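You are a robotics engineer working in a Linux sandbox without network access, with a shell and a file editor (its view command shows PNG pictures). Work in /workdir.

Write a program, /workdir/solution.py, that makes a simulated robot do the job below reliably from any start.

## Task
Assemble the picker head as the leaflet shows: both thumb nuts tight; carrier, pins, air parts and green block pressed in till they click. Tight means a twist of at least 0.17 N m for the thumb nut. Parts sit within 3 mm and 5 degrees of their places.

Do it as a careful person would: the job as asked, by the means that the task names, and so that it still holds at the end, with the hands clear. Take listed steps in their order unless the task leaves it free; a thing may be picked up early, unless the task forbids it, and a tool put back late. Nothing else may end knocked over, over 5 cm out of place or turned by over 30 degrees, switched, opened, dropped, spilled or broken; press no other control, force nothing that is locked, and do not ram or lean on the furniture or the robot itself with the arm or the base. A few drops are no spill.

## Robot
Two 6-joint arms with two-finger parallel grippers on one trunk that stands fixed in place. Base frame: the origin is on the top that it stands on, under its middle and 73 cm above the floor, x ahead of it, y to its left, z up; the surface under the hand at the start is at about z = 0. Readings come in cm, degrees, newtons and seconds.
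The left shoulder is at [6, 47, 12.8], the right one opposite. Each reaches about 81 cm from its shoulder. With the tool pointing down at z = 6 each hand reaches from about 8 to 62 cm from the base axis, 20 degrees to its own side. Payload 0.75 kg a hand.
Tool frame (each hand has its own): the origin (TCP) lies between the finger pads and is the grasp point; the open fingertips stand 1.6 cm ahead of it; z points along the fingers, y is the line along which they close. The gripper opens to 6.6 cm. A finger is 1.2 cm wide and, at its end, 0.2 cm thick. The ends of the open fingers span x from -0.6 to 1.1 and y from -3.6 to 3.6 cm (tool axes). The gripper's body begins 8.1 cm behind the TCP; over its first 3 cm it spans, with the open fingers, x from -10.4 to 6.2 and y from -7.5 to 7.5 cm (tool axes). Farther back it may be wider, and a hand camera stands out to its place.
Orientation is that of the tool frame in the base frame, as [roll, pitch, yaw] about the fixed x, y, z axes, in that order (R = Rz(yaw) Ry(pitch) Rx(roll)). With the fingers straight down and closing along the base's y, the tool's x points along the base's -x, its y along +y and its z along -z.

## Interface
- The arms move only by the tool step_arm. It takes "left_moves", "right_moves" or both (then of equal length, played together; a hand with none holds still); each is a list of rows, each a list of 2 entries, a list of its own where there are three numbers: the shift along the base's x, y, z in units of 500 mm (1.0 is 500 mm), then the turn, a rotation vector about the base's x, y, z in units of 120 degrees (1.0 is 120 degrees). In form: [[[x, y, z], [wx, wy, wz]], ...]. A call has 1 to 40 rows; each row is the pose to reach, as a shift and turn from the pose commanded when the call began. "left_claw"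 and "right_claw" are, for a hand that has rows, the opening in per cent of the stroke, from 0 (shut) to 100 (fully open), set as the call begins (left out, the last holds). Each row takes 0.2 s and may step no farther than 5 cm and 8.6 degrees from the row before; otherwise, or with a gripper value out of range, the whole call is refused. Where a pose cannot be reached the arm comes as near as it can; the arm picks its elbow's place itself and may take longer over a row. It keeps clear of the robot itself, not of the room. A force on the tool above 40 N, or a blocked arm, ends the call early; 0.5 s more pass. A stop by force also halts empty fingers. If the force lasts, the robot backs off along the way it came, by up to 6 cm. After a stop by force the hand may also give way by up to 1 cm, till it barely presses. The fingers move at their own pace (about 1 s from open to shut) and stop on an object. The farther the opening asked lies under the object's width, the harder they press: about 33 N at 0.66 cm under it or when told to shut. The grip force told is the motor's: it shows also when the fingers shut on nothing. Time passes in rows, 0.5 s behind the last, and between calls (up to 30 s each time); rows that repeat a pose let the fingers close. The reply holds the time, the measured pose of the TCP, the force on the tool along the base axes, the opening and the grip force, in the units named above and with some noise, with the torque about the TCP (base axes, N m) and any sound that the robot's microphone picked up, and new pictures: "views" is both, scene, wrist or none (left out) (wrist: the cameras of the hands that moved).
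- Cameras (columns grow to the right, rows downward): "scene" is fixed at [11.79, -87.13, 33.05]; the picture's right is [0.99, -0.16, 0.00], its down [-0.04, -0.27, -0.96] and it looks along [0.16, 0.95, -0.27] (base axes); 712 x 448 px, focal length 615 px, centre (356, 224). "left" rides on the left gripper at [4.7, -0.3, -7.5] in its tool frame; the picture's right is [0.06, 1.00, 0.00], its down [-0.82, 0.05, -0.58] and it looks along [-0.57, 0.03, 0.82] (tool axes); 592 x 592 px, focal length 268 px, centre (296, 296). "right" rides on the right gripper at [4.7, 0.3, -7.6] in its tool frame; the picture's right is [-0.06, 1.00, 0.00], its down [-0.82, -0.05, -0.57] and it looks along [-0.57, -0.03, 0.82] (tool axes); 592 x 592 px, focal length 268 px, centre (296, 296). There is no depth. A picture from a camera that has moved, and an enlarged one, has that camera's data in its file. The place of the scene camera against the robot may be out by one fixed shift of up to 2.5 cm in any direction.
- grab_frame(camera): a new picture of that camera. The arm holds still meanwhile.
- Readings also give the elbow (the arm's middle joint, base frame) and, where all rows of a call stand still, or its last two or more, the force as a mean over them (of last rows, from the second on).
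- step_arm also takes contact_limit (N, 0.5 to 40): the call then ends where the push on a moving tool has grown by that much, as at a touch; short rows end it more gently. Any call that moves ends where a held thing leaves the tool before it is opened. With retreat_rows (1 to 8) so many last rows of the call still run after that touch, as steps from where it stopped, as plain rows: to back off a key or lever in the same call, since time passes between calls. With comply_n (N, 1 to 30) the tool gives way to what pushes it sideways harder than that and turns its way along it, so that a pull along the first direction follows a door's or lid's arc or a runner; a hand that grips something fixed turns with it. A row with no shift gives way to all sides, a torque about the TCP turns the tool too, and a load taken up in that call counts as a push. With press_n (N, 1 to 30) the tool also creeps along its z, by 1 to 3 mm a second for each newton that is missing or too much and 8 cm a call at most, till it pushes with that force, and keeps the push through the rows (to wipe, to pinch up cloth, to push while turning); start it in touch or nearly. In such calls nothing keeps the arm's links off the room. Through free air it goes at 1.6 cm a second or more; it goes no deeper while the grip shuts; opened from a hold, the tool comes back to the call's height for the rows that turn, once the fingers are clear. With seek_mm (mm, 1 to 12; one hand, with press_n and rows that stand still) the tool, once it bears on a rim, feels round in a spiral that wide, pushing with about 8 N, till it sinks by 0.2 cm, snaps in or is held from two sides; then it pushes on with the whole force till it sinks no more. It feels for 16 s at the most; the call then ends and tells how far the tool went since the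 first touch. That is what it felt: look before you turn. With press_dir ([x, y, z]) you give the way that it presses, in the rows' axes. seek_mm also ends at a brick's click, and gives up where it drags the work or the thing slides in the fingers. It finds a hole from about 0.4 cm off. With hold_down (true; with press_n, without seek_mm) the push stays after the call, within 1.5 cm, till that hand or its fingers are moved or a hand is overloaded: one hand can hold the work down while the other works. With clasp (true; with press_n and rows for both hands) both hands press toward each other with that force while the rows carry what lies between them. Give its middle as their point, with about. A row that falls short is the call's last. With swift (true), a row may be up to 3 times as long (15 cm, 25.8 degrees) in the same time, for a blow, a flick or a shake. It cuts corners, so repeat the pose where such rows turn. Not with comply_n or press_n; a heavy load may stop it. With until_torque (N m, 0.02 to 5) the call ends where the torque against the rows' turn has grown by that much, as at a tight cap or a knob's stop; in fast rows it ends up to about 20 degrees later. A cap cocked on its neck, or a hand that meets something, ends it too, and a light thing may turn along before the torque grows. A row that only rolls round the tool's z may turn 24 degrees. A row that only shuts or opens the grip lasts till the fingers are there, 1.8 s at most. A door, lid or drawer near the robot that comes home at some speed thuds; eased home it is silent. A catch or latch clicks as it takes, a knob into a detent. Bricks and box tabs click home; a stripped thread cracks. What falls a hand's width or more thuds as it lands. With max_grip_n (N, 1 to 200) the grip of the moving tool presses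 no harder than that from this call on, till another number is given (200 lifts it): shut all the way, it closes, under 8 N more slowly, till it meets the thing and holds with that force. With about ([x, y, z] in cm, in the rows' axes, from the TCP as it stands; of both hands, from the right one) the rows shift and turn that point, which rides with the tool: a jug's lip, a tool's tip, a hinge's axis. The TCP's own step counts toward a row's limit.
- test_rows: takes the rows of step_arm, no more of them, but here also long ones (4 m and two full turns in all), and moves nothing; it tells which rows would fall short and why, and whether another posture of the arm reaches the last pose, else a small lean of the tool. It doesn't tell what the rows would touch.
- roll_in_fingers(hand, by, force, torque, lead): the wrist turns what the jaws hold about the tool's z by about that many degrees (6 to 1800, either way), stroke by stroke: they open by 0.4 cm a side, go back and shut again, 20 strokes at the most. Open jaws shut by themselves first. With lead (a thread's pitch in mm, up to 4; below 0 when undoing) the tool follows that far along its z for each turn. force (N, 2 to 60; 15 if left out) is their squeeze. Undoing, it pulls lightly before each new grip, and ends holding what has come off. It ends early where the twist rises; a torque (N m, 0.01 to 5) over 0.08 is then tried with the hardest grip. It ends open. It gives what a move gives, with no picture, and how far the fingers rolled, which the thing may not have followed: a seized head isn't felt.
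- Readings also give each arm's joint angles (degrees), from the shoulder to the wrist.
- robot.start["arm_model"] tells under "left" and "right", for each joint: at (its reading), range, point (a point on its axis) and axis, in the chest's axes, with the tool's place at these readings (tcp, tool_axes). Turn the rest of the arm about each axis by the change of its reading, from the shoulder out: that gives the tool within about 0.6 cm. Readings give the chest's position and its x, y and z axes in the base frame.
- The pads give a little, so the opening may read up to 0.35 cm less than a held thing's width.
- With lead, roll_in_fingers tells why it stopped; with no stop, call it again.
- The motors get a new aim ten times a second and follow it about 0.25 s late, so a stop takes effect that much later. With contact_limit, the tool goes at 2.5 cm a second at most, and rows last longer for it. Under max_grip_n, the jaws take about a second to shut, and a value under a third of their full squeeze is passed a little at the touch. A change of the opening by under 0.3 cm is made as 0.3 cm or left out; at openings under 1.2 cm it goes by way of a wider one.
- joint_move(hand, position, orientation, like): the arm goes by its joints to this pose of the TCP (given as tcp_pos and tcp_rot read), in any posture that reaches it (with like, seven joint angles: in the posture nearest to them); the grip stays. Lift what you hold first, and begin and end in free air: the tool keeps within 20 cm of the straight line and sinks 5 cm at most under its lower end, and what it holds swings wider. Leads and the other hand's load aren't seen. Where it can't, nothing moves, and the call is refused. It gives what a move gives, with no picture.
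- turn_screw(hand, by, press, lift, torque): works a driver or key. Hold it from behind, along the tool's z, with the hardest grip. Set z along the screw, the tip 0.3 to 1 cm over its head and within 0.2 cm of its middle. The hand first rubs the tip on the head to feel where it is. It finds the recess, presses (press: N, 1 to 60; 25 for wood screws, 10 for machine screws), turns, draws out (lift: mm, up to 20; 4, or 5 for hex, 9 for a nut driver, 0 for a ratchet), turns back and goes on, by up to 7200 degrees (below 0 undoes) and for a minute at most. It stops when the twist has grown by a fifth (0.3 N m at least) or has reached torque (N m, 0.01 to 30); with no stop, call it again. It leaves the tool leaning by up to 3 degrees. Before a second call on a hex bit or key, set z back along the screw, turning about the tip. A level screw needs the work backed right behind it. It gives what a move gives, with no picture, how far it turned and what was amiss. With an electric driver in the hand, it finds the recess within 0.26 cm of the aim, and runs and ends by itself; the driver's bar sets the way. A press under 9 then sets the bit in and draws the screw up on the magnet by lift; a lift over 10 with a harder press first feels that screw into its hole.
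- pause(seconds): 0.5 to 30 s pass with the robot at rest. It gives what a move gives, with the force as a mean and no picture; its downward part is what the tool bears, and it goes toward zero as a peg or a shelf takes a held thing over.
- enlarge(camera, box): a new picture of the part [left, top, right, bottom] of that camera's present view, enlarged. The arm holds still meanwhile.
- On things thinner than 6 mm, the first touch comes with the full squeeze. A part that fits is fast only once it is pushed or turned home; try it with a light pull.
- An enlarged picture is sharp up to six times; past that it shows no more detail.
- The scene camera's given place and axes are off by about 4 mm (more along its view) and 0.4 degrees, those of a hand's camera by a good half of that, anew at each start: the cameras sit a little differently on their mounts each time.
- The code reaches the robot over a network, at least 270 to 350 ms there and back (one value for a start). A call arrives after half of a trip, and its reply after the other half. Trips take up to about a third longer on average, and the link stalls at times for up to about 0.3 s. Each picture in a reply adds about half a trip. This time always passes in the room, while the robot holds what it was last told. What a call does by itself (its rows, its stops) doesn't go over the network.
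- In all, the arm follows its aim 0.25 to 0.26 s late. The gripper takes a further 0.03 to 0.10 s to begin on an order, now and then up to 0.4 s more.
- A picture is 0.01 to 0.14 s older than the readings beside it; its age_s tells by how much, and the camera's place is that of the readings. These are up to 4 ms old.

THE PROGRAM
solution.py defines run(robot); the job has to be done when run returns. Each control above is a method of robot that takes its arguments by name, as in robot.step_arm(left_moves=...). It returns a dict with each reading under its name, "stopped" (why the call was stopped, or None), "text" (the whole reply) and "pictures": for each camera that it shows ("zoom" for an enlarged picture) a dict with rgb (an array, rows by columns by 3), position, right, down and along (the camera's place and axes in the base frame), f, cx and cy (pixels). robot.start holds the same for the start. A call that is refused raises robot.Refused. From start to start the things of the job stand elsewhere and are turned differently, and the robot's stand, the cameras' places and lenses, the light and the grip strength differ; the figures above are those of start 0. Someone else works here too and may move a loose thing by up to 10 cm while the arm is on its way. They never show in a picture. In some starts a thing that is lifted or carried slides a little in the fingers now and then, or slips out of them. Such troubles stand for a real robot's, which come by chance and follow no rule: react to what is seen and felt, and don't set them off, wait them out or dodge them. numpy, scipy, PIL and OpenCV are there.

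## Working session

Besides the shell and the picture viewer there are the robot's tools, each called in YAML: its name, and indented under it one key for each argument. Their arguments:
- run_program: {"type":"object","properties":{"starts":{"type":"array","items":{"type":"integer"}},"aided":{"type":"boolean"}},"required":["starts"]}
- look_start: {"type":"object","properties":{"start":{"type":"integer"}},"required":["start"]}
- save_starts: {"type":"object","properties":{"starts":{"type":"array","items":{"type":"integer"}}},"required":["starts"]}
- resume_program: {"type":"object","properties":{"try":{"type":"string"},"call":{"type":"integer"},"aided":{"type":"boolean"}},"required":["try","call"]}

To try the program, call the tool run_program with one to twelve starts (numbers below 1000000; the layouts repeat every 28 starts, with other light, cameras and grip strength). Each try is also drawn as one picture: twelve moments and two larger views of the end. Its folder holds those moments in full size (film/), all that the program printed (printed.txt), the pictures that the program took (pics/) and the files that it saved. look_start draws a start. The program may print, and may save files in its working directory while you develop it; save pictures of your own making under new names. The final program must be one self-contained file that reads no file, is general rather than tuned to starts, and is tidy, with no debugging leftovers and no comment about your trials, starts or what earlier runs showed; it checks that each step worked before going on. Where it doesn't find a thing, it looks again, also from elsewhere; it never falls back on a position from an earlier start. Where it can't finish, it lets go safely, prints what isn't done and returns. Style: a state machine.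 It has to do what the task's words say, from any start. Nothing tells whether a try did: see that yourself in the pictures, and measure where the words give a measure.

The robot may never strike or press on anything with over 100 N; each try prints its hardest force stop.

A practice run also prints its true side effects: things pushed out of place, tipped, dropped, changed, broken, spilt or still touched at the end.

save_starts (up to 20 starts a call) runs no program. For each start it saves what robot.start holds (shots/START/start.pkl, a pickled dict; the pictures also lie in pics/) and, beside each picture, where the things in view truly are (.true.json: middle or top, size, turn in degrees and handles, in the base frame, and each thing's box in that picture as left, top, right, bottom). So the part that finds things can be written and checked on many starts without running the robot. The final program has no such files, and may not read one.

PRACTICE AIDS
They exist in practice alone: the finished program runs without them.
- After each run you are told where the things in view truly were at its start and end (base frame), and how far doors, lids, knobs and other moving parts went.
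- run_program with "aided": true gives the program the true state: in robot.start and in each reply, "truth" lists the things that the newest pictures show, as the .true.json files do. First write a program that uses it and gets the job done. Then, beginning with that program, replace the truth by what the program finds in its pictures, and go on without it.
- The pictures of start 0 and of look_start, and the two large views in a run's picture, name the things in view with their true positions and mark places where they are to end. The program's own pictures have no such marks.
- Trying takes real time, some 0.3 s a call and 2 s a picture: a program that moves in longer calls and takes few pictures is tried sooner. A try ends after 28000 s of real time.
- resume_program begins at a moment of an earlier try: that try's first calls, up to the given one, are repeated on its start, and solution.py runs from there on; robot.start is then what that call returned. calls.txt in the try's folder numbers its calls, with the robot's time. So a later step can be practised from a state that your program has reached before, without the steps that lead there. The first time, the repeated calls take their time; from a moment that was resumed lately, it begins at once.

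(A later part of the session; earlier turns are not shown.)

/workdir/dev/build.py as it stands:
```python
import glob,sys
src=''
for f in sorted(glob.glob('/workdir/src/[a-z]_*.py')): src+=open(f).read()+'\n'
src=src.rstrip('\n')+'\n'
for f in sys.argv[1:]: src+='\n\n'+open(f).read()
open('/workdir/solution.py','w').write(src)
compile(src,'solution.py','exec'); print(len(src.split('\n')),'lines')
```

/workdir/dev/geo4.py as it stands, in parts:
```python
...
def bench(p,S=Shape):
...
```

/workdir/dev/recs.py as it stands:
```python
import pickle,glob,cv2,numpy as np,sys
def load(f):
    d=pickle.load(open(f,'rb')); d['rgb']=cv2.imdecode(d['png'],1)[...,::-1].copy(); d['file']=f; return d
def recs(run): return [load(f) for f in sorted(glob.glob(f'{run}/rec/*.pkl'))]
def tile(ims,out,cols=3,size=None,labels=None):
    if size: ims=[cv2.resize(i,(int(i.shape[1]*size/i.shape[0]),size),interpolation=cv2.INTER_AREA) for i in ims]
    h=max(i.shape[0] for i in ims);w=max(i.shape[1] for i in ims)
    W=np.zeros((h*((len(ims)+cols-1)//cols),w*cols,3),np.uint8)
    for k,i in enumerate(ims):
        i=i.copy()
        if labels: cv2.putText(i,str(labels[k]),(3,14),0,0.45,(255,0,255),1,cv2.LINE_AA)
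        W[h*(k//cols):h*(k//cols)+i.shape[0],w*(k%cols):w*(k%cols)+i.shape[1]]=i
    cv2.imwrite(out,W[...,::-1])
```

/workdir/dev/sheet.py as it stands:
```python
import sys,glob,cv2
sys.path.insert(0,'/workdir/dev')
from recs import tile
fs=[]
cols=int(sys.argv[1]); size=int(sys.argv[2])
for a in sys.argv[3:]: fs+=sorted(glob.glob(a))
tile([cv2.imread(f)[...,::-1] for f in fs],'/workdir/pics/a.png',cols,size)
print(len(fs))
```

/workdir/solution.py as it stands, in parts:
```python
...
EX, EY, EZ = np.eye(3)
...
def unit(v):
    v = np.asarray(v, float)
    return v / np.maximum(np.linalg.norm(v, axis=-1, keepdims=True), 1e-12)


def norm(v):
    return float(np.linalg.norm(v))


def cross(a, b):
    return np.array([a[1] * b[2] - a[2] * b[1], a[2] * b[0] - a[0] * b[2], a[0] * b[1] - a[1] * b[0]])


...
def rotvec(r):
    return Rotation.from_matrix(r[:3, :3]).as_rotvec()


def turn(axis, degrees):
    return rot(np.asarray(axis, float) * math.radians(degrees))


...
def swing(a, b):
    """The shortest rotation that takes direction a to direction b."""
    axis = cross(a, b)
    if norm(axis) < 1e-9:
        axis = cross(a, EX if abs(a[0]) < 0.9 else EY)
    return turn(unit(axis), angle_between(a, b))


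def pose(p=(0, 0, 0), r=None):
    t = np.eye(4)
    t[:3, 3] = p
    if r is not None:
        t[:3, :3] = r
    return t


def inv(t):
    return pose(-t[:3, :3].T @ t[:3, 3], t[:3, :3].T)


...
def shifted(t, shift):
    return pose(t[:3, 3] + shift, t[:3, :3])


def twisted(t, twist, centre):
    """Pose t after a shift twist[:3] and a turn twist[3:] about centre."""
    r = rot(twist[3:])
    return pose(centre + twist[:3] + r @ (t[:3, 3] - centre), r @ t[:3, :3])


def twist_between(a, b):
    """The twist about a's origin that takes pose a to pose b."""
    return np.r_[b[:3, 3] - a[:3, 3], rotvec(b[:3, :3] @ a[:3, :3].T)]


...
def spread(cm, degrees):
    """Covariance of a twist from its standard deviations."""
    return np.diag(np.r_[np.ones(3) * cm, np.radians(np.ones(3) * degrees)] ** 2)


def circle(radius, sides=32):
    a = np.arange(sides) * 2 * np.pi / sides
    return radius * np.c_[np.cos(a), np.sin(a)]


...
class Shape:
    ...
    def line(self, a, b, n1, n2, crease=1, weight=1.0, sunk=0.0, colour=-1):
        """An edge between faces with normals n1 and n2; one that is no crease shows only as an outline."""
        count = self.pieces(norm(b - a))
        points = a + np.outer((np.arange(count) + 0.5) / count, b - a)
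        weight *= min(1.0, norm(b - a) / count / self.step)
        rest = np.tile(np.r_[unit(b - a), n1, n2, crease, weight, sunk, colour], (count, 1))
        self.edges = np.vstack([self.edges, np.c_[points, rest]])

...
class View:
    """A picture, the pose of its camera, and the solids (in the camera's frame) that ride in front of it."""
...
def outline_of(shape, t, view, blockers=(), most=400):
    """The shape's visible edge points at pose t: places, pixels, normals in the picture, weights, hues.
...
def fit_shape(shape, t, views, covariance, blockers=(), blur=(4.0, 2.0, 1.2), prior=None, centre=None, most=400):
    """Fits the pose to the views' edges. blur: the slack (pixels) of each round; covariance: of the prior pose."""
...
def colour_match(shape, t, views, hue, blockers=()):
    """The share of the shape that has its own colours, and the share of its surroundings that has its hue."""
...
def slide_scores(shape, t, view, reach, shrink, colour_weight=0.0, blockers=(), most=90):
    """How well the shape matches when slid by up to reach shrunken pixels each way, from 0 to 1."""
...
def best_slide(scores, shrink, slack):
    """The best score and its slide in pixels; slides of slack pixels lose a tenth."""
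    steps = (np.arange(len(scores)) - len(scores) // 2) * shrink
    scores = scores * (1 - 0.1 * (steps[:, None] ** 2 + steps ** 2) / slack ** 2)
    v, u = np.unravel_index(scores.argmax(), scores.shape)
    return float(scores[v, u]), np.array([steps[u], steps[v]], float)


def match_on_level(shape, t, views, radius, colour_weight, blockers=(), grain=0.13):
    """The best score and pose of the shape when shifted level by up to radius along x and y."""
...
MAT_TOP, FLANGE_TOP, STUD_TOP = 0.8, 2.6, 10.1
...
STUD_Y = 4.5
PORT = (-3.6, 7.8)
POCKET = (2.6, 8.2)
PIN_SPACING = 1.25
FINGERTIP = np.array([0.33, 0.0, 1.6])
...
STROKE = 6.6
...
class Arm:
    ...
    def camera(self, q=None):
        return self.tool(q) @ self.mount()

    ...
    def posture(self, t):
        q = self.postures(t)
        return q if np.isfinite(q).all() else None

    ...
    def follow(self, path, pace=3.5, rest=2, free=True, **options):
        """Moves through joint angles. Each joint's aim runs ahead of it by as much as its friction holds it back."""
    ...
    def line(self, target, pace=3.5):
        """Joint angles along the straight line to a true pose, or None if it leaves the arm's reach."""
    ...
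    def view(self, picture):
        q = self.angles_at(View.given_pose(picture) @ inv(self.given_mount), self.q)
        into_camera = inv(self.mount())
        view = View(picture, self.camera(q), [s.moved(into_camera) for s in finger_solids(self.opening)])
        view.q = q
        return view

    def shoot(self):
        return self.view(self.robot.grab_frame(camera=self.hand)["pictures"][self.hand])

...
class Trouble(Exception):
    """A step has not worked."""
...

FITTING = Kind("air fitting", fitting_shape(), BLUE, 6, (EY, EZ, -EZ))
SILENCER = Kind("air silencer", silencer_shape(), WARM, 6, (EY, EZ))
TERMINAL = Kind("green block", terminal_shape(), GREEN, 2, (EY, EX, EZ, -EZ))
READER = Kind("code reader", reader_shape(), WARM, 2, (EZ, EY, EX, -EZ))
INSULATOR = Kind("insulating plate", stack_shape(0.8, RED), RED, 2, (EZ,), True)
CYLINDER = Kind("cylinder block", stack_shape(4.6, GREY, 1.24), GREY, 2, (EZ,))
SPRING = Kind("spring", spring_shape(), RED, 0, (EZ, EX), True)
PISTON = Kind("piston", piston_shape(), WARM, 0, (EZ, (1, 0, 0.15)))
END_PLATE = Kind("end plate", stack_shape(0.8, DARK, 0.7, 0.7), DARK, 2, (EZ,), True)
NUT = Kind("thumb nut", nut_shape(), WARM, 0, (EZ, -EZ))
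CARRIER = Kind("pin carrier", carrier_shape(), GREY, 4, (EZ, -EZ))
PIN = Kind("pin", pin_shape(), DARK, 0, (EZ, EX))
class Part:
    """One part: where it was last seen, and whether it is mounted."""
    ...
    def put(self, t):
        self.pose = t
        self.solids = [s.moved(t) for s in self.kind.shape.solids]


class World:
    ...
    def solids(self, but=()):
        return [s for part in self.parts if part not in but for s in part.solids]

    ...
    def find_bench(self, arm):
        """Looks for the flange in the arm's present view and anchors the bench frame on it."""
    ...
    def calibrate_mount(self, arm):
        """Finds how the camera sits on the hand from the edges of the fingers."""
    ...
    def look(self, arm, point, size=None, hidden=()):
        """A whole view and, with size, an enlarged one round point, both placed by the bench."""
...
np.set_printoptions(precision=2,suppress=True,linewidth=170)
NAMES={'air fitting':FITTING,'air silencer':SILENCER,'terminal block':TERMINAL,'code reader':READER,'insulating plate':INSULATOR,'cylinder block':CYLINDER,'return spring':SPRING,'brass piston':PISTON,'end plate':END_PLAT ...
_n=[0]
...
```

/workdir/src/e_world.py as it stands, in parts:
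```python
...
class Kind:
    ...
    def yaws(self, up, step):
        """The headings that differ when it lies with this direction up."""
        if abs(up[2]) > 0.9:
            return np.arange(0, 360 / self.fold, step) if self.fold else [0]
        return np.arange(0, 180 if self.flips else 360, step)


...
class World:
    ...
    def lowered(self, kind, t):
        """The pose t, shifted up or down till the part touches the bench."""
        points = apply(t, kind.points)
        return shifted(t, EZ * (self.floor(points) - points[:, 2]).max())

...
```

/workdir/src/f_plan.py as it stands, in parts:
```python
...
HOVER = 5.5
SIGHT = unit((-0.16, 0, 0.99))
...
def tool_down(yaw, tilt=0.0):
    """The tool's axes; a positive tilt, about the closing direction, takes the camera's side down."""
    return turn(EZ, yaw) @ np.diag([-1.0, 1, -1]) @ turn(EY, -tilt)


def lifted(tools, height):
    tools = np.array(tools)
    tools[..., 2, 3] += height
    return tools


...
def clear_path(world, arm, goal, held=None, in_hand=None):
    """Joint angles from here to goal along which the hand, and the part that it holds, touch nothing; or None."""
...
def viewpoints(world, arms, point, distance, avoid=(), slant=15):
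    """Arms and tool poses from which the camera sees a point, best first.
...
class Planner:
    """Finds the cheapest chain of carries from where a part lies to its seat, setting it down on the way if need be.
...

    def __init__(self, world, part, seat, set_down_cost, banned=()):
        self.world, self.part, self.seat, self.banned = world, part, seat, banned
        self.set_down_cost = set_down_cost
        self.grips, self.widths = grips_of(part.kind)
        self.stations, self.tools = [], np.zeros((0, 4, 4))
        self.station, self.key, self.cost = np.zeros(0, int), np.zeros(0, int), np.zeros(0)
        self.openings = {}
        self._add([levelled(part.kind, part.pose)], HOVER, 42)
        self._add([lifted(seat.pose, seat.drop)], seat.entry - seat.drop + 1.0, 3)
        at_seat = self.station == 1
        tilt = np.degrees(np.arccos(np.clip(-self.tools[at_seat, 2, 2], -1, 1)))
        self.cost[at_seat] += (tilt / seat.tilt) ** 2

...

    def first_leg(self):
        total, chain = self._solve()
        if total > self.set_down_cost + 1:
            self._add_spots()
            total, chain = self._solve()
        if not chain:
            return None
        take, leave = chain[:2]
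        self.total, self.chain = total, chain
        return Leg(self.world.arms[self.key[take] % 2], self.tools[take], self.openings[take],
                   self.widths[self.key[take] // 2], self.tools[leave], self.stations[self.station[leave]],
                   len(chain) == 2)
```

```bash
cd /workdir && git init -q 2>/dev/null; mv src/f_plan.py src/g_plan.py && cat > src/f_find.py <<'E'

# ----------------------------------------------------------------------------
# Finding parts in views.
# ----------------------------------------------------------------------------

def quality(kind, fit, views, blockers):
    """How well a fitted part agrees with the views, in its edges and its colours, from 0 to 1."""
    inside, outside = colour_match(kind.shape, fit.pose, views, kind.hue, blockers)
    return (0.7 * fit.score + 0.3 * inside - 0.3 * outside) * min(1.0, fit.count / 15)


def climb(world, kind, match, views, blockers, grain):
    """Turns a matched pose step by step, for as long as it matches better."""
    for size in np.array([0.5, 0.25]) / kind.radius:
        for _ in range(3):
            t = match[1]
            trials = [world.lowered(kind, twisted(t, np.r_[0, 0, 0, sign * size * axis], t[:3, 3]))
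                      for axis in t[:3, :3].T[:3 if kind.fold else 2] for sign in (1, -1)]
            best = max((match_on_level(kind.shape, u, views, 0.5, 0.25, blockers, grain) for u in trials),
                       key=lambda m: m[0])
            if best[0] < match[0] + 0.005:
                break
            match = best
    return match


def resting_matches(world, kind, views, point, radius, blockers, grain):
    """The best match of each way that a part may lie within radius of a point, best first."""
    step = min(30, 60 / kind.radius)
    matches = []
    for up in kind.ups:
        for yaw in kind.yaws(up, step):
            t = world.lowered(kind, pose(point, turn(EZ, yaw) @ swing(up, EZ)))
            matches.append(match_on_level(kind.shape, t, views, radius, 0.25, blockers, grain))
    return sorted(matches, key=lambda m: -m[0])


def fit_resting(world, kind, t, views, blockers):
    """Fits a part that rests on the bench, starting from pose t. Gives its quality and pose."""
    per_cm = max(v.f / norm(v.pose[:3, 3] - t[:3, 3]) for v in views)
    for blur in ((0.2, 0.12, 0.08), (0.06, 0.04)):
        covariance = spread((0.4, 0.4, 0.06), 5)
        fit = fit_shape(kind.shape, t, views, covariance, blockers, np.maximum(np.array(blur) * per_cm, 1.2),
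                        world.lowered(kind, t), most=250)
        t = fit.pose
    return quality(kind, fit, views, blockers), t


def recognise(world, kind, views, point, radius, guesses=(), but=()):
    """The quality and pose of the best part of this kind that lies within radius of a point."""
    blockers = world.bench.solids + world.solids(but)
    grain = max(0.1, radius / 25, 1.2 * min(norm(v.pose[:3, 3] - point) / v.f for v in views))
    matches = resting_matches(world, kind, views, point, radius, blockers, grain)
    chosen = []
    for match in matches:
        if len(chosen) < 3 and match[0] > 0.7 * matches[0][0] and all(differ(kind, match[1], m[1]) for m in chosen):
            chosen.append(match)
    starts = [climb(world, kind, match, views, blockers, grain)[1] for match in chosen] + list(guesses)
    return max((fit_resting(world, kind, t, views, blockers) for t in starts), key=lambda f: f[0], default=(0, None))


def nearest_twin(kind, t, like):
    """Of the poses that are the same as t for this kind of part, the one turned most like another pose."""
    twins = t @ kind.twins()
    best = twins[np.argmax(np.einsum("nij,ij->n", twins[:, :3, :3], like[:3, :3]))]
    return best if kind.fold else pose(best[:3, 3], swing(like[:3, 2], best[:3, 2]) @ like[:3, :3])


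def differ(kind, a, b, cm=1.0, degrees=35):
    change = twist_between(a, nearest_twin(kind, b, a))
    return norm(change[:3]) > cm or math.degrees(norm(change[3:])) > degrees


def fit_held(arm, kind, in_hand, views, blockers):
    """The quality and the pose in the tool's frame of a held part, which may have slid or swung between the pads."""
    tool = arm.tool(views[0].q)
    frame = block_diag(tool[:3, :3], tool[:3, :3])
    per_cm = views[-1].f / norm(views[-1].pose[:3, 3] - tool[:3, 3])

    def fitted(start, looseness):
        covariance = frame @ spread((looseness, 0.04, looseness), (1.5, 40 * looseness, 1.5)) @ frame.T
        fit = fit_shape(kind.shape, tool @ start, views, covariance, blockers,
                        np.maximum(np.array([0.12, 0.08, 0.05, 0.03]) * per_cm, 1.3), centre=tool[:3, 3])
        return quality(kind, fit, views, blockers), inv(tool) @ fit.pose

    trials = []
    for degrees in (-30, -20, -10, 0, 10, 20, 30):
        for depth in (-0.5, 0, 0.5, 1.0):
            t = tool @ twisted(in_hand, np.r_[0, 0, depth, 0, math.radians(degrees), 0], FINGERTIP / 2)
            score, slide = best_slide(slide_scores(kind.shape, t, views[-1], 14, 4, 0.25, blockers), 4, 60)
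            trials.append((score - 0.0005 * abs(degrees) - 0.03 * abs(depth),
                           inv(tool) @ shifted(t, views[-1].pose[:3, 1] * slide[1] / per_cm)))
    kept = fitted(in_hand, 0.1)
    moved = max((fitted(t, 0.3) for _, t in sorted(trials, key=lambda m: -m[0])[:2]), key=lambda f: f[0])
    return moved if moved[0] > kept[0] + 0.04 else kept
E
cat > src/h_job.py <<'E'

# ----------------------------------------------------------------------------
# The job, as a state machine.
# ----------------------------------------------------------------------------

class Seat:
    """Where a part belongs.

    entry: how far over its seat the part first meets a hole or stud; drop: how far over it the part is let go;
    tilt: a lean of the tool (degrees) that makes mounting it awkward; fastening: None, "click" or "screw".
    """

    def __init__(self, kind, x, y, foot, entry, drop=0.0, tilt=45, fastening=None):
        self.kind, self.pose = kind, pose((x, y, foot + kind.height / 2))
        self.entry, self.drop, self.tilt, self.fastening = entry, drop, tilt, fastening
        self.part = None


def leaflet_seats():
    """The seats, in the leaflet's order."""
    seats = [Seat(SILENCER, PORT[0], -PORT[1], FLANGE_TOP - 0.92, 0.92, fastening="click"),
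             Seat(FITTING, *PORT, FLANGE_TOP - 0.92, 0.92, fastening="click"),
             Seat(TERMINAL, POCKET[0], -POCKET[1], FLANGE_TOP - 0.9, 0.9, fastening="click"),
             Seat(READER, *POCKET, FLANGE_TOP - 1.2, 1.2),
             Seat(INSULATOR, 0, 0, FLANGE_TOP, 7.5, 0.5, 25),
             Seat(CYLINDER, 0, 0, 3.4, 6.7, 0, 25),
             Seat(SPRING, 0, 0, 4.2, 3.8, 3.1),
             Seat(PISTON, 0, 0, 6.4, 1.6),
             Seat(END_PLATE, 0, 0, 8.0, 3.8, 0, 25)]
    seats += [Seat(NUT, 0, side * STUD_Y, 8.8, 1.3, 0, 3, "screw") for side in (-1, 1)]
    seats.append(Seat(CARRIER, 0, 0, 10.6, 1.2, 0, 25, "click"))
    return seats + [Seat(PIN, x * PIN_SPACING, y * PIN_SPACING, 12.0, 0.9, 0, 35, "click")
                    for x, y in ((1, 1), (1, -1), (-1, 1), (-1, -1))]


class Job:
    """Each state is a method that returns the next state."""

    def __init__(self, robot):
        self.world = World(robot)
        self.seats = leaflet_seats()
        self.seat = self.part = self.leg = self.arm = self.in_hand = None
        self.banned, self.set_downs, self.looks = [], 0, 0

    def run(self, state):
        while state:
            state = state()

    # Moves that the states share

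    def travel(self, arm, target, **options):
        """Takes an arm to a pose by a clear path, after parking the other one."""
        if self.arm not in (None, arm):
            self.park(self.arm)
        self.arm = arm
        self.travel_alone(arm, target, **options)

    def travel_alone(self, arm, target, **options):
        goal = arm.posture(target)
        held = self.part if self.in_hand is not None else None
        path = None if goal is None else clear_path(self.world, arm, goal, held, self.in_hand)
        if path is None:
            raise Trouble("no clear path")
        reply = arm.follow(path, **options)
        if reply["stopped"]:
            raise Trouble(reply["stopped"])

    def park(self, arm):
        self.travel_alone(arm, arm.stand @ pose((26, 47 * arm.side, 22), tool_down(0)))

    def slide(self, target, pace=1.0, **options):
        """Moves the working arm along a straight line."""
        path = self.arm.line(target, pace)
        if path is None:
            raise Trouble("out of reach")
        return self.arm.follow(path, pace, **options)

    def settle(self, target, level=0.1, upright=0.2, tries=4):
        """Brings the working arm to a pose in free air, within these distances."""
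        for _ in range(tries):
            miss = twist_between(self.arm.tool(), target)
            if norm(miss[:2]) < level and abs(miss[2]) < upright and norm(miss[3:]) < 0.02:
                return
            reply = self.slide(target)
            if reply["stopped"]:
                raise Trouble(reply["stopped"])

    def rise(self, height):
        """Lifts the working arm straight up, as far as it reaches."""
        for share in (1, 0.7, 0.4, 0.2):
            if self.arm.line(lifted(self.arm.tool(), share * height)):
                return self.slide(lifted(self.arm.tool(), share * height), 1.2)

    # States

    def start(self):
        world = self.world
        left, right = world.arms
        self.park(left)
        self.travel(right, pose((28, -8, 27), tool_down(20)))
        if not world.find_bench(right):
            raise Trouble("the flange is not to be seen")
        for arm in (right, left):
            for distance, opening in ((24, 2.0), (20, STROKE)):
                self.travel(*next(viewpoints(world, [arm], np.array([-6, 8 * arm.side, 1]), distance, [arm.camera()[:3, :3] @ SIGHT])))
                arm.grip(opening)
                world.calibrate_mount(arm)
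                world.look(arm, np.array([-6, 8 * arm.side, 1]))
        return self.survey

    def choose(self):
        """Takes up the next seat that is empty, and the part for it."""
        self.seat = next((seat for seat in self.seats if seat.part is None), None)
        if self.seat is None:
            return self.finish
        self.part = next(p for p in self.world.parts if p.kind is self.seat.kind and not p.mounted)
        self.banned, self.set_downs, self.looks = [], 0, 0
        return self.plan

    def plan(self):
        self.leg = Planner(self.world, self.part, self.seat, 2.0 + self.set_downs, self.banned).first_leg()
        if self.leg is None:
            raise Trouble("no grip takes it to its seat")
        if self.looks and self.arm is self.leg.arm:
            change = twist_between(self.arm.tool(), lifted(self.leg.pick, HOVER))
            if (norm(change[:3]) < 2.5 and norm(change[3:]) < 0.35) or self.looks > 3:
                return self.grasp
        return self.approach

    def approach(self):
        """Hovers over the part and looks at it closely."""
        part, arm, kind = self.part, self.leg.arm, self.part.kind
        self.travel(arm, lifted(self.leg.pick, HOVER))
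        views = self.world.look(arm, part.pose[:3, 3], 2 * kind.radius + 4)
        part.views = part.views[-1:] + views[-1:]
        score, t = recognise(self.world, kind, part.views, part.pose[:3, 3], 1.5, [part.pose], [part])
        part.put(t)
        self.looks += 1
        return self.plan

    def grasp(self):
        leg, arm, kind = self.leg, self.leg.arm, self.part.kind
        arm.grip(leg.opening)
        self.settle(lifted(leg.pick, 2.0), 0.15, 0.5)
        self.settle(lifted(leg.pick, 0.7), 0.15, 0.3, 2)
        self.settle(leg.pick, 0.15, 0.12, 3)
        arm.grip(0, 3)
        if abs(arm.opening - leg.width + 0.1) > 0.4:
            raise Trouble("the fingers missed it")
        self.in_hand = self.squeezed(kind, inv(arm.tool()) @ self.part.pose)
        self.rise(4)
        return self.carry

    @staticmethod
    def squeezed(kind, t):
        """A part's pose in the tool's frame once the pads have squared and centred it."""
        closing = unit(cross(t[:3, 2], cross(EY, t[:3, 2])))
        if kind.fold:
            closing = max((sign * t[:3, axis] for axis in (0, 1) for sign in (1, -1)), key=lambda v: v[1])
        grip = t[:3, 3] + t[:3, 2] * ((FINGERTIP / 2 - t[:3, 3]) @ t[:3, 2])
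        return twisted(t, np.r_[0, -grip[1], 0, rotvec(swing(closing, EY))], grip)

    def tool_for(self, end, height=0.0):
        """The tool's pose that holds the part this far over a pose."""
        return lifted(nearest_twin(self.part.kind, end, self.leg.place @ self.in_hand), height) @ inv(self.in_hand)

    def carry(self):
        if not self.leg.final:
            self.travel(self.arm, lifted(self.leg.place, 3))
            return self.set_down
        self.travel(self.arm, self.tool_for(self.seat.pose, self.seat.entry + 1.2))
        return self.align

    def look_at_held(self, point):
        arm, part = self.arm, self.part
        part.put(arm.tool() @ self.in_hand)
        middle = (point + part.pose[:3, 3]) / 2
        views = self.world.look(arm, middle, 2 * part.kind.radius + 4)
        score, self.in_hand = fit_held(arm, part.kind, self.in_hand, views[-1:], self.world.solids([part]))
        part.put(arm.tool() @ self.in_hand)
        return score

    def set_down(self):
        arm, kind, leg = self.arm, self.part.kind, self.leg
        self.look_at_held(leg.end[:3, 3])
        planned = leg.place @ self.in_hand
        up = max((sign * up for up in kind.rests for sign in ((1,) if abs(up[2]) > 0.9 else (1, -1))),
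                 key=lambda v: planned[2, :3] @ v)
        if not kind.fold and abs(leg.end[2, 2]) < 0.5:
            up = unit(planned[2, :3] * (1, 1, 0))
        end = self.world.lowered(kind, pose(leg.end[:3, 3], swing(planned[:3, :3] @ up, EZ) @ planned[:3, :3]))
        target = end @ inv(self.in_hand)
        self.settle(lifted(target, 0.8), 0.3, 0.3, 2)
        self.settle(lifted(target, -0.05), 0.3, 0.1, 2)
        self.let_go()
        self.set_downs, self.looks = self.set_downs + 1, 0
        return self.plan

    def let_go(self):
        arm, part = self.arm, self.part
        part.put(arm.tool() @ self.in_hand)
        part.views, self.in_hand = [], None
        arm.grip(min(self.leg.width + 0.7, STROKE), 2)
        self.rise(HOVER)

    def align(self):
        seat = self.seat
        mouth = seat.pose[:3, 3] + EZ * (seat.entry - seat.kind.height / 2)
        for _ in range(3):
            self.settle(self.tool_for(seat.pose, seat.entry + 0.8), 0.2, 0.3, 2)
            before = self.tool_for(seat.pose)
            self.look_at_held(mouth)
            change = twist_between(before, self.tool_for(seat.pose))
            if norm(change[:3]) < 0.15 and norm(change[3:]) < 0.03:
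                break
        return self.insert

    def insert(self):
        seat = self.seat
        self.settle(self.tool_for(seat.pose, seat.entry + 0.35), 0.08, 0.2, 5)
        self.slide(self.tool_for(seat.pose, seat.entry - 0.6), 0.4, free=False)
        return None

    def finish(self):
        return None


def run(robot):
    job = Job(robot)
    job.run(job.start)
E
cat > dev/dbg.py <<'E'
import pickle,os,time,io,sys
np.set_printoptions(precision=2,suppress=True,linewidth=170)
NAMES={'air fitting':FITTING,'air silencer':SILENCER,'terminal block':TERMINAL,'code reader':READER,'insulating plate':INSULATOR,'cylinder block':CYLINDER,'return spring':SPRING,'brass piston':PISTON,'end plate':END_PLATE,'thumb nut':NUT,'pin carrier':CARRIER,'gripper pin':PIN}
class D: n=0; calls=0; clock=0; job=None; truth={}; verbose=True
def snap(view,items,tag,gamma=0.7):
    im=(255*(view.rgb/255.)**gamma).astype(np.uint8)
    cols=[(255,0,255),(0,255,255),(255,255,0),(255,60,60)]
    for k,(sh,t) in enumerate(items):
        for u,v in outline_of(sh,t,view,(),300)[1]:
            cv2.circle(im,(int(round(u*8)),int(round(v*8))),7,cols[k%4],-1,cv2.LINE_8,3)
    cv2.putText(im,'%d %s'%(D.calls,tag),(3,18),0,0.65,(255,0,255),2,cv2.LINE_AA)
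    os.makedirs('dbg',exist_ok=True)
    cv2.imwrite('dbg/%04d_%03d_%s.jpg'%(D.calls,D.n,tag.split()[0]),im[...,::-1],[1,88]); D.n+=1
def deg(t): return np.r_[t[:3],np.degrees(t[3:])]
def say(*a):
    with open('log.txt','a') as f: print('%4d %4.0fs'%(D.calls,D.clock),*a,file=f)
def desc(t): return '%s z%s x%s'%(t[:3,3],t[:3,2],t[:3,0])
class Spy:
    def __init__(s,robot): s._r=robot; s.start=robot.start; s.Refused=robot.Refused
    def __getattr__(s,name):
        def f(**k):
            r=getattr(s._r,name)(**k); D.calls+=1; D.clock=r.get('clock',D.clock); D.last=r
            for t in r.get('truth') or []: D.truth.setdefault(t['name'],[]).append((D.calls,t))
            extra=[l for l in r['text'].split('\n') if not l.startswith(('left','right','chest','clock','truth','picture')) and l.strip()]
            if r['stopped'] or (extra and name not in('grab_frame','enlarge')): say('   !',name,r['stopped'],'|',' / '.join(extra)[:400])
            return r
        return f
def _slim(v):
    d=dict(v.__dict__); d['_maps']={}; d.pop('smooth'); d['rgb']=cv2.imencode('.png',d['rgb'])[1]; return d
def _fat(v,d):
    v.__dict__.update(d); v.rgb=cv2.imdecode(d['rgb'],1); v.smooth=cv2.GaussianBlur(v.rgb.astype(np.float32),(0,0),0.7)
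CLASSES={c.__name__:c for c in list(globals().values()) if isinstance(c,type) and c.__module__==View.__module__}
def _make(name): return CLASSES[name].__new__(CLASSES[name])
class Pk(pickle.Pickler):
    def persistent_id(s,o):
        if isinstance(o,Kind): return ('kind',o.name)
        if isinstance(o,Spy): return ('robot',)
        if o is _make: return ('make',)
        if o is _fat: return ('fat',)
        if isinstance(o,Shape): return ('shape',[k for k,v in D.job.world.__dict__.items() if v is o][0])
    def reducer_override(s,o):
        if type(o).__name__ in CLASSES and type(o) is CLASSES[type(o).__name__]:
            if isinstance(o,View): return _make,('View',),_slim(o),None,None,_fat
            return _make,(type(o).__name__,),o.__dict__
        return NotImplemented
def load_job(path,robot=None):
    class Up(pickle.Unpickler):
        def persistent_load(s,p):
            if p[0]=='kind': return [k for k in NAMES.values() if k.name==p[1]][0]
            if p[0]=='shape': return globals()[p[1]+'_shape']()
            return {'robot':robot,'make':_make,'fat':_fat}[p[0]]
    job,state,D.calls=Up(open(path,'rb')).load(); D.job=job
    return job,state
def save_job(job,state):
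    os.makedirs('st',exist_ok=True); D.job=job
    Pk(open('st/%04d_%s.pkl'%(D.calls,state),'wb'),4).dump((job,state,D.calls))
def wrap(owner,name,after):
    f=getattr(owner,name) if not isinstance(owner,dict) else owner[name]
    def g(*a,**k):
        t=time.process_time(); r=f(*a,**k); after(r,time.process_time()-t,*a,**k); return r
    if isinstance(owner,dict): owner[name]=g
    else: setattr(owner,name,g)
def _rec(r,dt,world,kind,views,point,*a,**k):
    say('  recognise',kind.name,'%.2f'%r[0],desc(r[1]) if r[1] is not None else None,'cpu %.1f'%dt)
    if r[1] is not None: snap(views[-1],[(kind.shape,r[1])],'rec %.2f'%r[0])
def _held(r,dt,arm,kind,in_hand,views,*a):
    say('  held %.2f change'%r[0],deg(twist_between(in_hand,r[1])),'cpu %.1f'%dt)
    snap(views[-1],[(kind.shape,arm.tool(views[0].q)@r[1]),(D.job.world.bench,np.eye(4))],'held %.2f'%r[0])
def _leg(r,dt,p):
    if r: say('  leg',p.part.kind.name,r.arm.hand,'cost %.1f legs %d'%(p.total,len(p.chain)//2),'pick',desc(r.pick),'open %.1f'%r.opening,'place',desc(r.place),'costs',p.cost[p.chain],'cpu %.1f'%dt)
def _slide(r,dt,job,target,*a,**k):
    if D.verbose: say('   slide',target[:3,3],'err',deg(twist_between(target,job.arm.tool())),'F',job.arm.force.round())
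def _grip(r,dt,arm,*a,**k): say('   grip %.2f -> %.2f'%(a[0],arm.opening),r[arm.hand+'_gripper_force'])
_loc=World.localise
def _localise(s,arm,views,centre,*a):
    t=arm.tool(); f=_loc(s,arm,views,centre,*a)
    say('   localise %.2f n %d corr'%(f.score,f.count),deg(twist_between(t,arm.tool())))
    if f.score<0.5: snap(views[0],[(s.bench,np.eye(4))],'loc %.2f'%f.score)
    return f
World.localise=_localise
wrap(globals(),'recognise',_rec); wrap(globals(),'fit_held',_held); wrap(Planner,'first_leg',_leg); wrap(Job,'slide',_slide); wrap(Arm,'grip',_grip)
STATES=[]
def _hook(name):
    f=getattr(Job,name)
    def g(s):
        say(name.upper(),s.seat.kind.name if s.seat else '')
        if name in SAVE: save_job(s,name)
        return f(s)
    g.__name__=name; setattr(Job,name,g)
SAVE=('survey','choose','grasp','align','insert','carry','set_down','secure','verify','finish','search','screw','press')
def hook_states():
    for n in ('start','survey','choose','plan','approach','grasp','carry','set_down','align','insert','secure','press','screw','release','verify','search','recover','finish'):
        if hasattr(Job,n): _hook(n)
def resume(robot,path):
    job,state=load_job(path,Spy(robot)); hook_states(); return job,getattr(job,state)
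def run(robot):
    hook_states(); job=D.job=Job(Spy(robot)); job.run(job.start)
E
cat > dev/x4.py <<'E'
def survey(self):
    w=self.world
    for t in self.truth0:
        if t['name'] in NAMES:
            k=NAMES[t['name']]; w.parts.append(Part(k,w.arms[0].stand@pose(t['centre'],turn(EZ,t['yaw']+90*(k.radius>5))@turn(EX,t['tilt']))))
            w.parts[-1].pose[:3,3]=np.array(t['centre'])-(32.5,9,0); w.parts[-1].put(w.parts[-1].pose)
    w.furniture['leaflet']=w.leaflet.solids[0].moved(pose((14.15,6.8,0),turn(EZ,-5.5)))
    for p in w.parts:
        if p.kind in (SILENCER,FITTING,TERMINAL,READER):
            arm,tool=next(viewpoints(w,w.arms[1:],p.pose[:3,3],17)); self.travel(arm,tool)
            p.views=w.look(arm,p.pose[:3,3],9)[-1:]
            p.put(recognise(w,p.kind,p.views,p.pose[:3,3],1.0,but=[p])[1])
    return self.choose
Job.survey=survey
def run(robot):
    hook_states(); job=D.job=Job(Spy(robot)); job.truth0=robot.start['truth']
    job.run(job.start)
E
python dev/build.py dev/dbg.py dev/x4.py && python - <<'E'
import time,pickle
exec(open('/workdir/solution.py').read())
class R: start=pickle.load(open('/workdir/shots/1/start.pkl','rb')); Refused=Exception
import os; os.makedirs('/tmp/w',exist_ok=True); os.chdir('/tmp/w')
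j=Job(Spy(R)); w=j.world
for a in w.arms: a.stand=pose((-32.5,-9,0))
for k,seat in ((SILENCER,0),(FITTING,1),(TERMINAL,2)):
  for yaw in (0,90,180,270):
    p=Part(k,w.lowered(k,pose((-10,-25,0),turn(EZ,yaw)@swing(EY,EZ))))
    Planner(w,p,j.seats[seat],2.0).first_leg()
save_job(j,'x'); load_job('st/0000_x.pkl')
print(open('log.txt').read()); os.remove('log.txt')
E
```

```text
1811 lines
   0    0s   leg air silencer right cost 2.2 legs 1 pick [-10.   -26.49   2.54] z[-0.    0.79 -0.61] x[-0.   -0.61 -0.79] open 2.8 place [-3.6  -8.82  4.97] z[ 0.    0.61 -0.79] x[0.   0.79 0.61] costs [1.04 1.12] cpu 0.1
   0    0s   leg air silencer right cost 2.2 legs 1 pick [ -8.51 -25.     2.54] z[-0.79  0.   -0.61] x[ 0.61 -0.   -0.79] open 2.8 place [-3.6  -8.82  4.97] z[ 0.    0.61 -0.79] x[0.   0.79 0.61] costs [1.04 1.12] cpu 0.0
   0    0s   leg air silencer left cost 2.5 legs 1 pick [-10.   -23.65   2.63] z[ 0.   -0.71 -0.71] x[ 0.    0.71 -0.71] open 2.8 place [-4.57 -7.24  4.83] z[ 0.61 -0.35 -0.71] x[ 0.61 -0.35  0.71] costs [0.92 1.62] cpu 0.0
   0    0s   leg air silencer right cost 2.0 legs 1 pick [-11.62 -25.     2.42] z[ 0.87 -0.   -0.5 ] x[-0.5   0.   -0.87] open 2.8 place [-3.6  -8.71  5.1 ] z[ 0.    0.5  -0.87] x[0.   0.87 0.5 ] costs [1.29 0.72] cpu 0.0
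   0    0s   leg air fitting right cost 2.2 legs 1 pick [-10.   -26.59   2.54] z[-0.    0.79 -0.61] x[-0.   -0.61 -0.79] open 2.9 place [-4.32  7.08  5.02] z[ 0.43  0.43 -0.79] x[0.56 0.56 0.61] costs [1.04 1.12] cpu 0.0
   0    0s   leg air fitting right cost 2.2 legs 1 pick [ -8.41 -25.     2.54] z[-0.79  0.   -0.61] x[ 0.61 -0.   -0.79] open 2.9 place [-4.32  7.08  5.02] z[ 0.43  0.43 -0.79] x[0.56 0.56 0.61] costs [1.04 1.12] cpu 0.0
   0    0s   leg air fitting left cost 2.5 legs 1 pick [-10.   -23.55   2.63] z[ 0.   -0.71 -0.71] x[ 0.    0.71 -0.71] open 2.9 place [-2.81  8.59  4.88] z[-0.5  -0.5  -0.71] x[-0.5  -0.5   0.71] costs [0.92 1.62] cpu 0.0
   0    0s   leg air fitting right cost 2.2 legs 1 pick [-11.59 -25.     2.54] z[ 0.79 -0.   -0.61] x[-0.61  0.   -0.79] open 2.9 place [-4.32  7.08  5.02] z[ 0.43  0.43 -0.79] x[0.56 0.56 0.61] costs [1.04 1.12] cpu 0.0
   0    0s   leg green block right cost 2.0 legs 1 pick [-10.   -26.23   2.57] z[-0.    0.79 -0.61] x[-0.   -0.61 -0.79] open 4.5 place [ 2.6  -9.19  4.45] z[ 0.    0.61 -0.79] x[0.   0.79 0.61] costs [0.89 1.12] cpu 0.1
   0    0s   leg green block right cost 2.0 legs 1 pick [ -8.77 -25.     2.57] z[-0.79  0.   -0.61] x[ 0.61 -0.   -0.79] open 4.5 place [ 2.6  -9.19  4.45] z[ 0.    0.61 -0.79] x[0.   0.79 0.61] costs [0.89 1.12] cpu 0.0
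   0    0s   leg green block right cost 2.5 legs 1 pick [-10.   -23.49   2.27] z[ 0.   -0.66 -0.75] x[-0.   -0.75  0.66] open 4.5 place [ 2.6  -8.89  4.74] z[ 0.    0.75 -0.66] x[ 0.   -0.66 -0.75] costs [0.63 1.92] cpu 0.0
   0    0s   leg green block right cost 1.8 legs 1 pick [-11.35 -25.     2.47] z[ 0.87 -0.   -0.5 ] x[-0.5   0.   -0.87] open 4.5 place [ 2.6  -9.09  4.57] z[ 0.    0.5  -0.87] x[0.   0.87 0.5 ] costs [1.12 0.72] cpu 0.0
```

run_program:
  starts: [1]
  aided: true

```text
start 1: the program ran to its end; ended at 113 s after 55 calls; force stops 0; side effects: head silencer is still touched; picture: runs/014_start1/film.png
truly, at the start (base frame, cm): insulating plate middle [37.8, 30.5, 2.0], turned -90.0 degrees; cylinder block middle [21.0, 30.5, 3.1], turned -90.0 degrees; return spring middle [7.3, 3.4, 1.1], turned 7.0 degrees; brass piston middle [18.1, 7.3, 3.5], turned 90.0 degrees; end plate middle [29.4, 30.5, 2.0], turned -90.0 degrees; code reader middle [47.2, -19.6, 1.2], turned 3.0 degrees; thumb nut middle [13.1, 20.8, 0.8], turned 100.0 degrees; thumb nut middle [16.5, -13.6, 1.6], turned -24.0 degrees; pin carrier middle [25.4, -13.8, 2.0], turned -65.0 degrees; gripper pin middle [38.5, -8.0, 3.6], turned -90.0 degrees; gripper pin middle [38.5, -11.0, 3.6], turned -90.0 degrees; gripper pin middle [38.5, -14.0, 3.6], turned -90.0 degrees; gripper pin middle [38.5, -17.0, 3.6], turned -90.0 degrees; air fitting middle [22.1, -20.9, 1.5], turned 137.0 degrees; air silencer middle [18.4, -21.6, 1.5], turned -160.0 degrees; terminal block middle [14.3, -2.6, 1.1], turned 180.0 degrees
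truly, at the end (base frame, cm): insulating plate middle [37.8, 30.5, 2.0], turned -90.0 degrees; cylinder block middle [21.0, 30.5, 3.1], turned -90.0 degrees; return spring middle [7.3, 3.4, 1.1], turned 7.0 degrees; brass piston middle [18.1, 7.3, 3.5], turned 90.0 degrees; end plate middle [29.4, 30.5, 2.0], turned -90.0 degrees; code reader middle [47.2, -19.6, 1.2], turned 3.0 degrees; thumb nut middle [13.1, 20.8, 0.8], turned 100.0 degrees; thumb nut middle [16.5, -13.6, 1.6], turned -24.0 degrees; pin carrier middle [25.4, -13.8, 2.0], turned -65.0 degrees; gripper pin middle [38.5, -8.0, 3.6], turned -90.0 degrees; gripper pin middle [38.5, -11.0, 3.6], turned -90.0 degrees; gripper pin middle [38.5, -14.0, 3.6], turned -90.0 degrees; gripper pin middle [38.5, -17.0, 3.6], turned -90.0 degrees; air fitting middle [22.1, -20.9, 1.5], turned 137.0 degrees; air silencer middle [29.1, 1.1, 4.4], turned 76.0 degrees; terminal block middle [14.3, -2.6, 1.1], turned 180.0 degrees
```

```bash
cd /workdir && R=$(ls -d runs/* | tail -1); cut -c1-260 $R/log.txt; python dev/sheet.py 4 400 "$R/dbg/*"
```

```text
   0    0s START 
   5   11s    grip 2.00 -> 2.05 0.0
   8   11s    localise 0.79 n 336 corr [-0.79  0.78 -0.42 -1.74 -1.99  0.51]
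  10   18s    grip 6.60 -> 6.59 0.1
  13   18s    localise 0.78 n 480 corr [ 0.08 -0.07  0.04  0.   -0.08 -0.15]
  16   30s    grip 2.00 -> 1.97 0.0
  19   30s    localise 0.80 n 342 corr [-0.79  0.46 -0.13  0.58 -2.02 -1.73]
  21   40s    grip 6.60 -> 6.56 0.1
  24   40s    localise 0.84 n 424 corr [-0.17 -0.2  -0.06  0.17  0.09 -0.02]
  24   40s SURVEY 
  27   52s    localise 0.77 n 307 corr [-0.15 -0.02 -0.16 -0.07  0.35 -0.02]
  28   52s   recognise code reader 0.76 [ 14.58 -28.63   1.33] z[ 0.98 -0.17  0.08] x[0.17 0.99 0.04] cpu 0.8
  30   58s    localise 0.86 n 348 corr [-0.02  0.03  0.05  0.03 -0.16 -0.06]
  31   58s   recognise air fitting 0.83 [-10.46 -29.96   1.54] z[ 0.68  0.74 -0.02] x[-0.74  0.68 -0.  ] cpu 0.5
  33   62s    localise 0.84 n 364 corr [-0.02  0.   -0.07 -0.09 -0.07 -0.03]
  34   62s   recognise air silencer 0.84 [-14.09 -30.59   1.54] z[-0.33  0.94 -0.01] x[-0.92 -0.33 -0.19] cpu 0.5
  36   66s    localise 0.77 n 283 corr [-0.08 -0.01 -0.1  -0.07  0.19 -0.06]
  37   66s   recognise green block 0.66 [-18.28 -11.65   1.49] z[ 0.8  -0.6   0.01] x[0.37 0.5  0.78] cpu 0.8
  37   66s CHOOSE 
  37   66s PLAN air silencer
  37   66s   leg air silencer left cost 2.4 legs 1 pick [-14.54 -29.3    2.64] z[ 0.24 -0.67 -0.7 ] x[-0.23  0.66 -0.72] open 2.8 place [-4.68 -7.51  4.83] z[ 0.68 -0.18 -0.71] x[ 0.68 -0.18  0.71] costs [0.77 1.62] cpu 0.0
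  37   66s APPROACH air silencer
  40   79s    localise 0.80 n 259 corr [ 0.05 -0.05  0.11 -0.17 -0.01  0.06]
  41   79s   recognise air silencer 0.82 [-14.09 -30.59   1.53] z[-0.34  0.94 -0.02] x[-0.92 -0.34 -0.19] cpu 1.2
  41   79s PLAN air silencer
  41   79s   leg air silencer left cost 2.5 legs 1 pick [-14.56 -29.3    2.62] z[ 0.25 -0.68 -0.69] x[-0.23  0.65 -0.72] open 2.8 place [-4.68 -7.51  4.83] z[ 0.68 -0.18 -0.71] x[ 0.68 -0.18  0.71] costs [0.9  1.62] cpu 0.0
  41   79s GRASP air silencer
  42   84s    grip 2.80 -> 2.78 0.0
  43   86s    slide [-14.56 -29.3    4.62] err [-0.17 -0.03  0.08  0.12 -0.31 -0.28] F [ 1. -5.  5.]
  44   87s    slide [-14.56 -29.3    4.62] err [-0.06  0.01 -0.02 -0.12  0.04 -0.32] F [-1. -4. -0.]
  45   89s    slide [-14.56 -29.3    3.32] err [ 0.07  0.08  0.15  0.03 -0.3   0.13] F [ 1. -2.  4.]
  46   90s    slide [-14.56 -29.3    2.62] err [0.01 0.12 0.02 0.31 0.07 0.29] F [-1. 11.  4.]
  47   92s    grip 0.00 -> 1.13 32.9
  48   95s    slide [-14.61 -29.3    6.64] err [ 0.06 -0.34 -0.06  0.1  -0.09 -0.04] F [-0.  2. -8.]
  48   95s CARRY air silencer
  50  106s ALIGN air silencer
  51  107s    slide [-4.7  -7.5   6.57] err [ 0.04  0.1  -0.02 -0.12 -0.07  0.03] F [ 1. -3.  5.]
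  52  107s    localise 0.87 n 399 corr [-0.17  0.31 -0.09  0.17  0.16 -0.16]
  53  107s   held 0.75 change [-0.07  0.02  0.01  0.02 -1.08 -1.05] cpu 0.3
  53  107s INSERT air silencer
  54  110s    slide [-4.69 -7.51  6.16] err [ 0.03 -0.06  0.11 -0.08 -0.16 -0.02] F [-2. 13.  1.]
  55  112s    slide [-4.69 -7.51  5.21] err [-0.08 -0.02  0.64 -0.49 -0.31 -0.12] F [-3. -2. 10.]
6
```

View /workdir/pics/a.png

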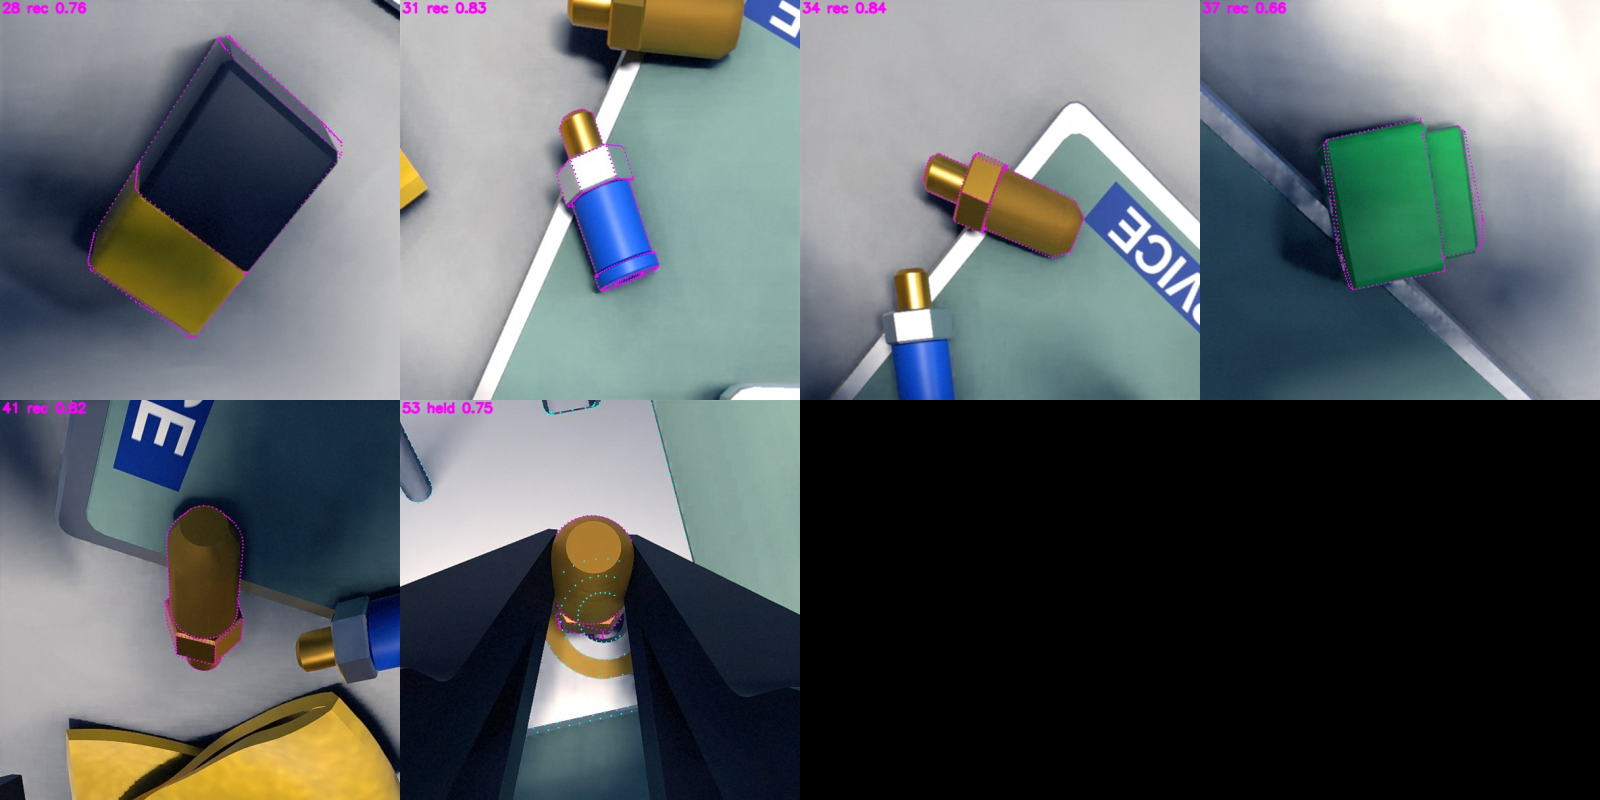

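```bash
cd /workdir && R=$(ls -d runs/* | tail -1); cat $R/pics/053_zoom.true.json 2>/dev/null | head -c 600; ls $R/pics | tail -4; python - <<'E'
import cv2,numpy as np,glob
R=sorted(glob.glob('/workdir/runs/*'))[-1]
a=cv2.imread(glob.glob(R+'/dbg/0053*')[0])[150:400,180:410]; b=cv2.imread(R+'/pics/053_zoom.png')[150:400,180:410]
b=np.uint8(255*(b/255)**0.6)
cv2.imwrite('/workdir/pics/a.png',cv2.resize(np.hstack([a,b]),None,fx=3,fy=3,interpolation=cv2.INTER_CUBIC))
E
```

```text
066_left.json
066_left.png
067_zoom.json
067_zoom.png[ WARN:0@0.034] global loadsave.cpp:275 findDecoder imread_('/workdir/runs/014_start1/pics/053_zoom.png'): can't open/read file: check file path/integrity
Traceback (most recent call last):
  File "<stdin>", line 3, in <module>
TypeError: 'NoneType' object is not subscriptable
```

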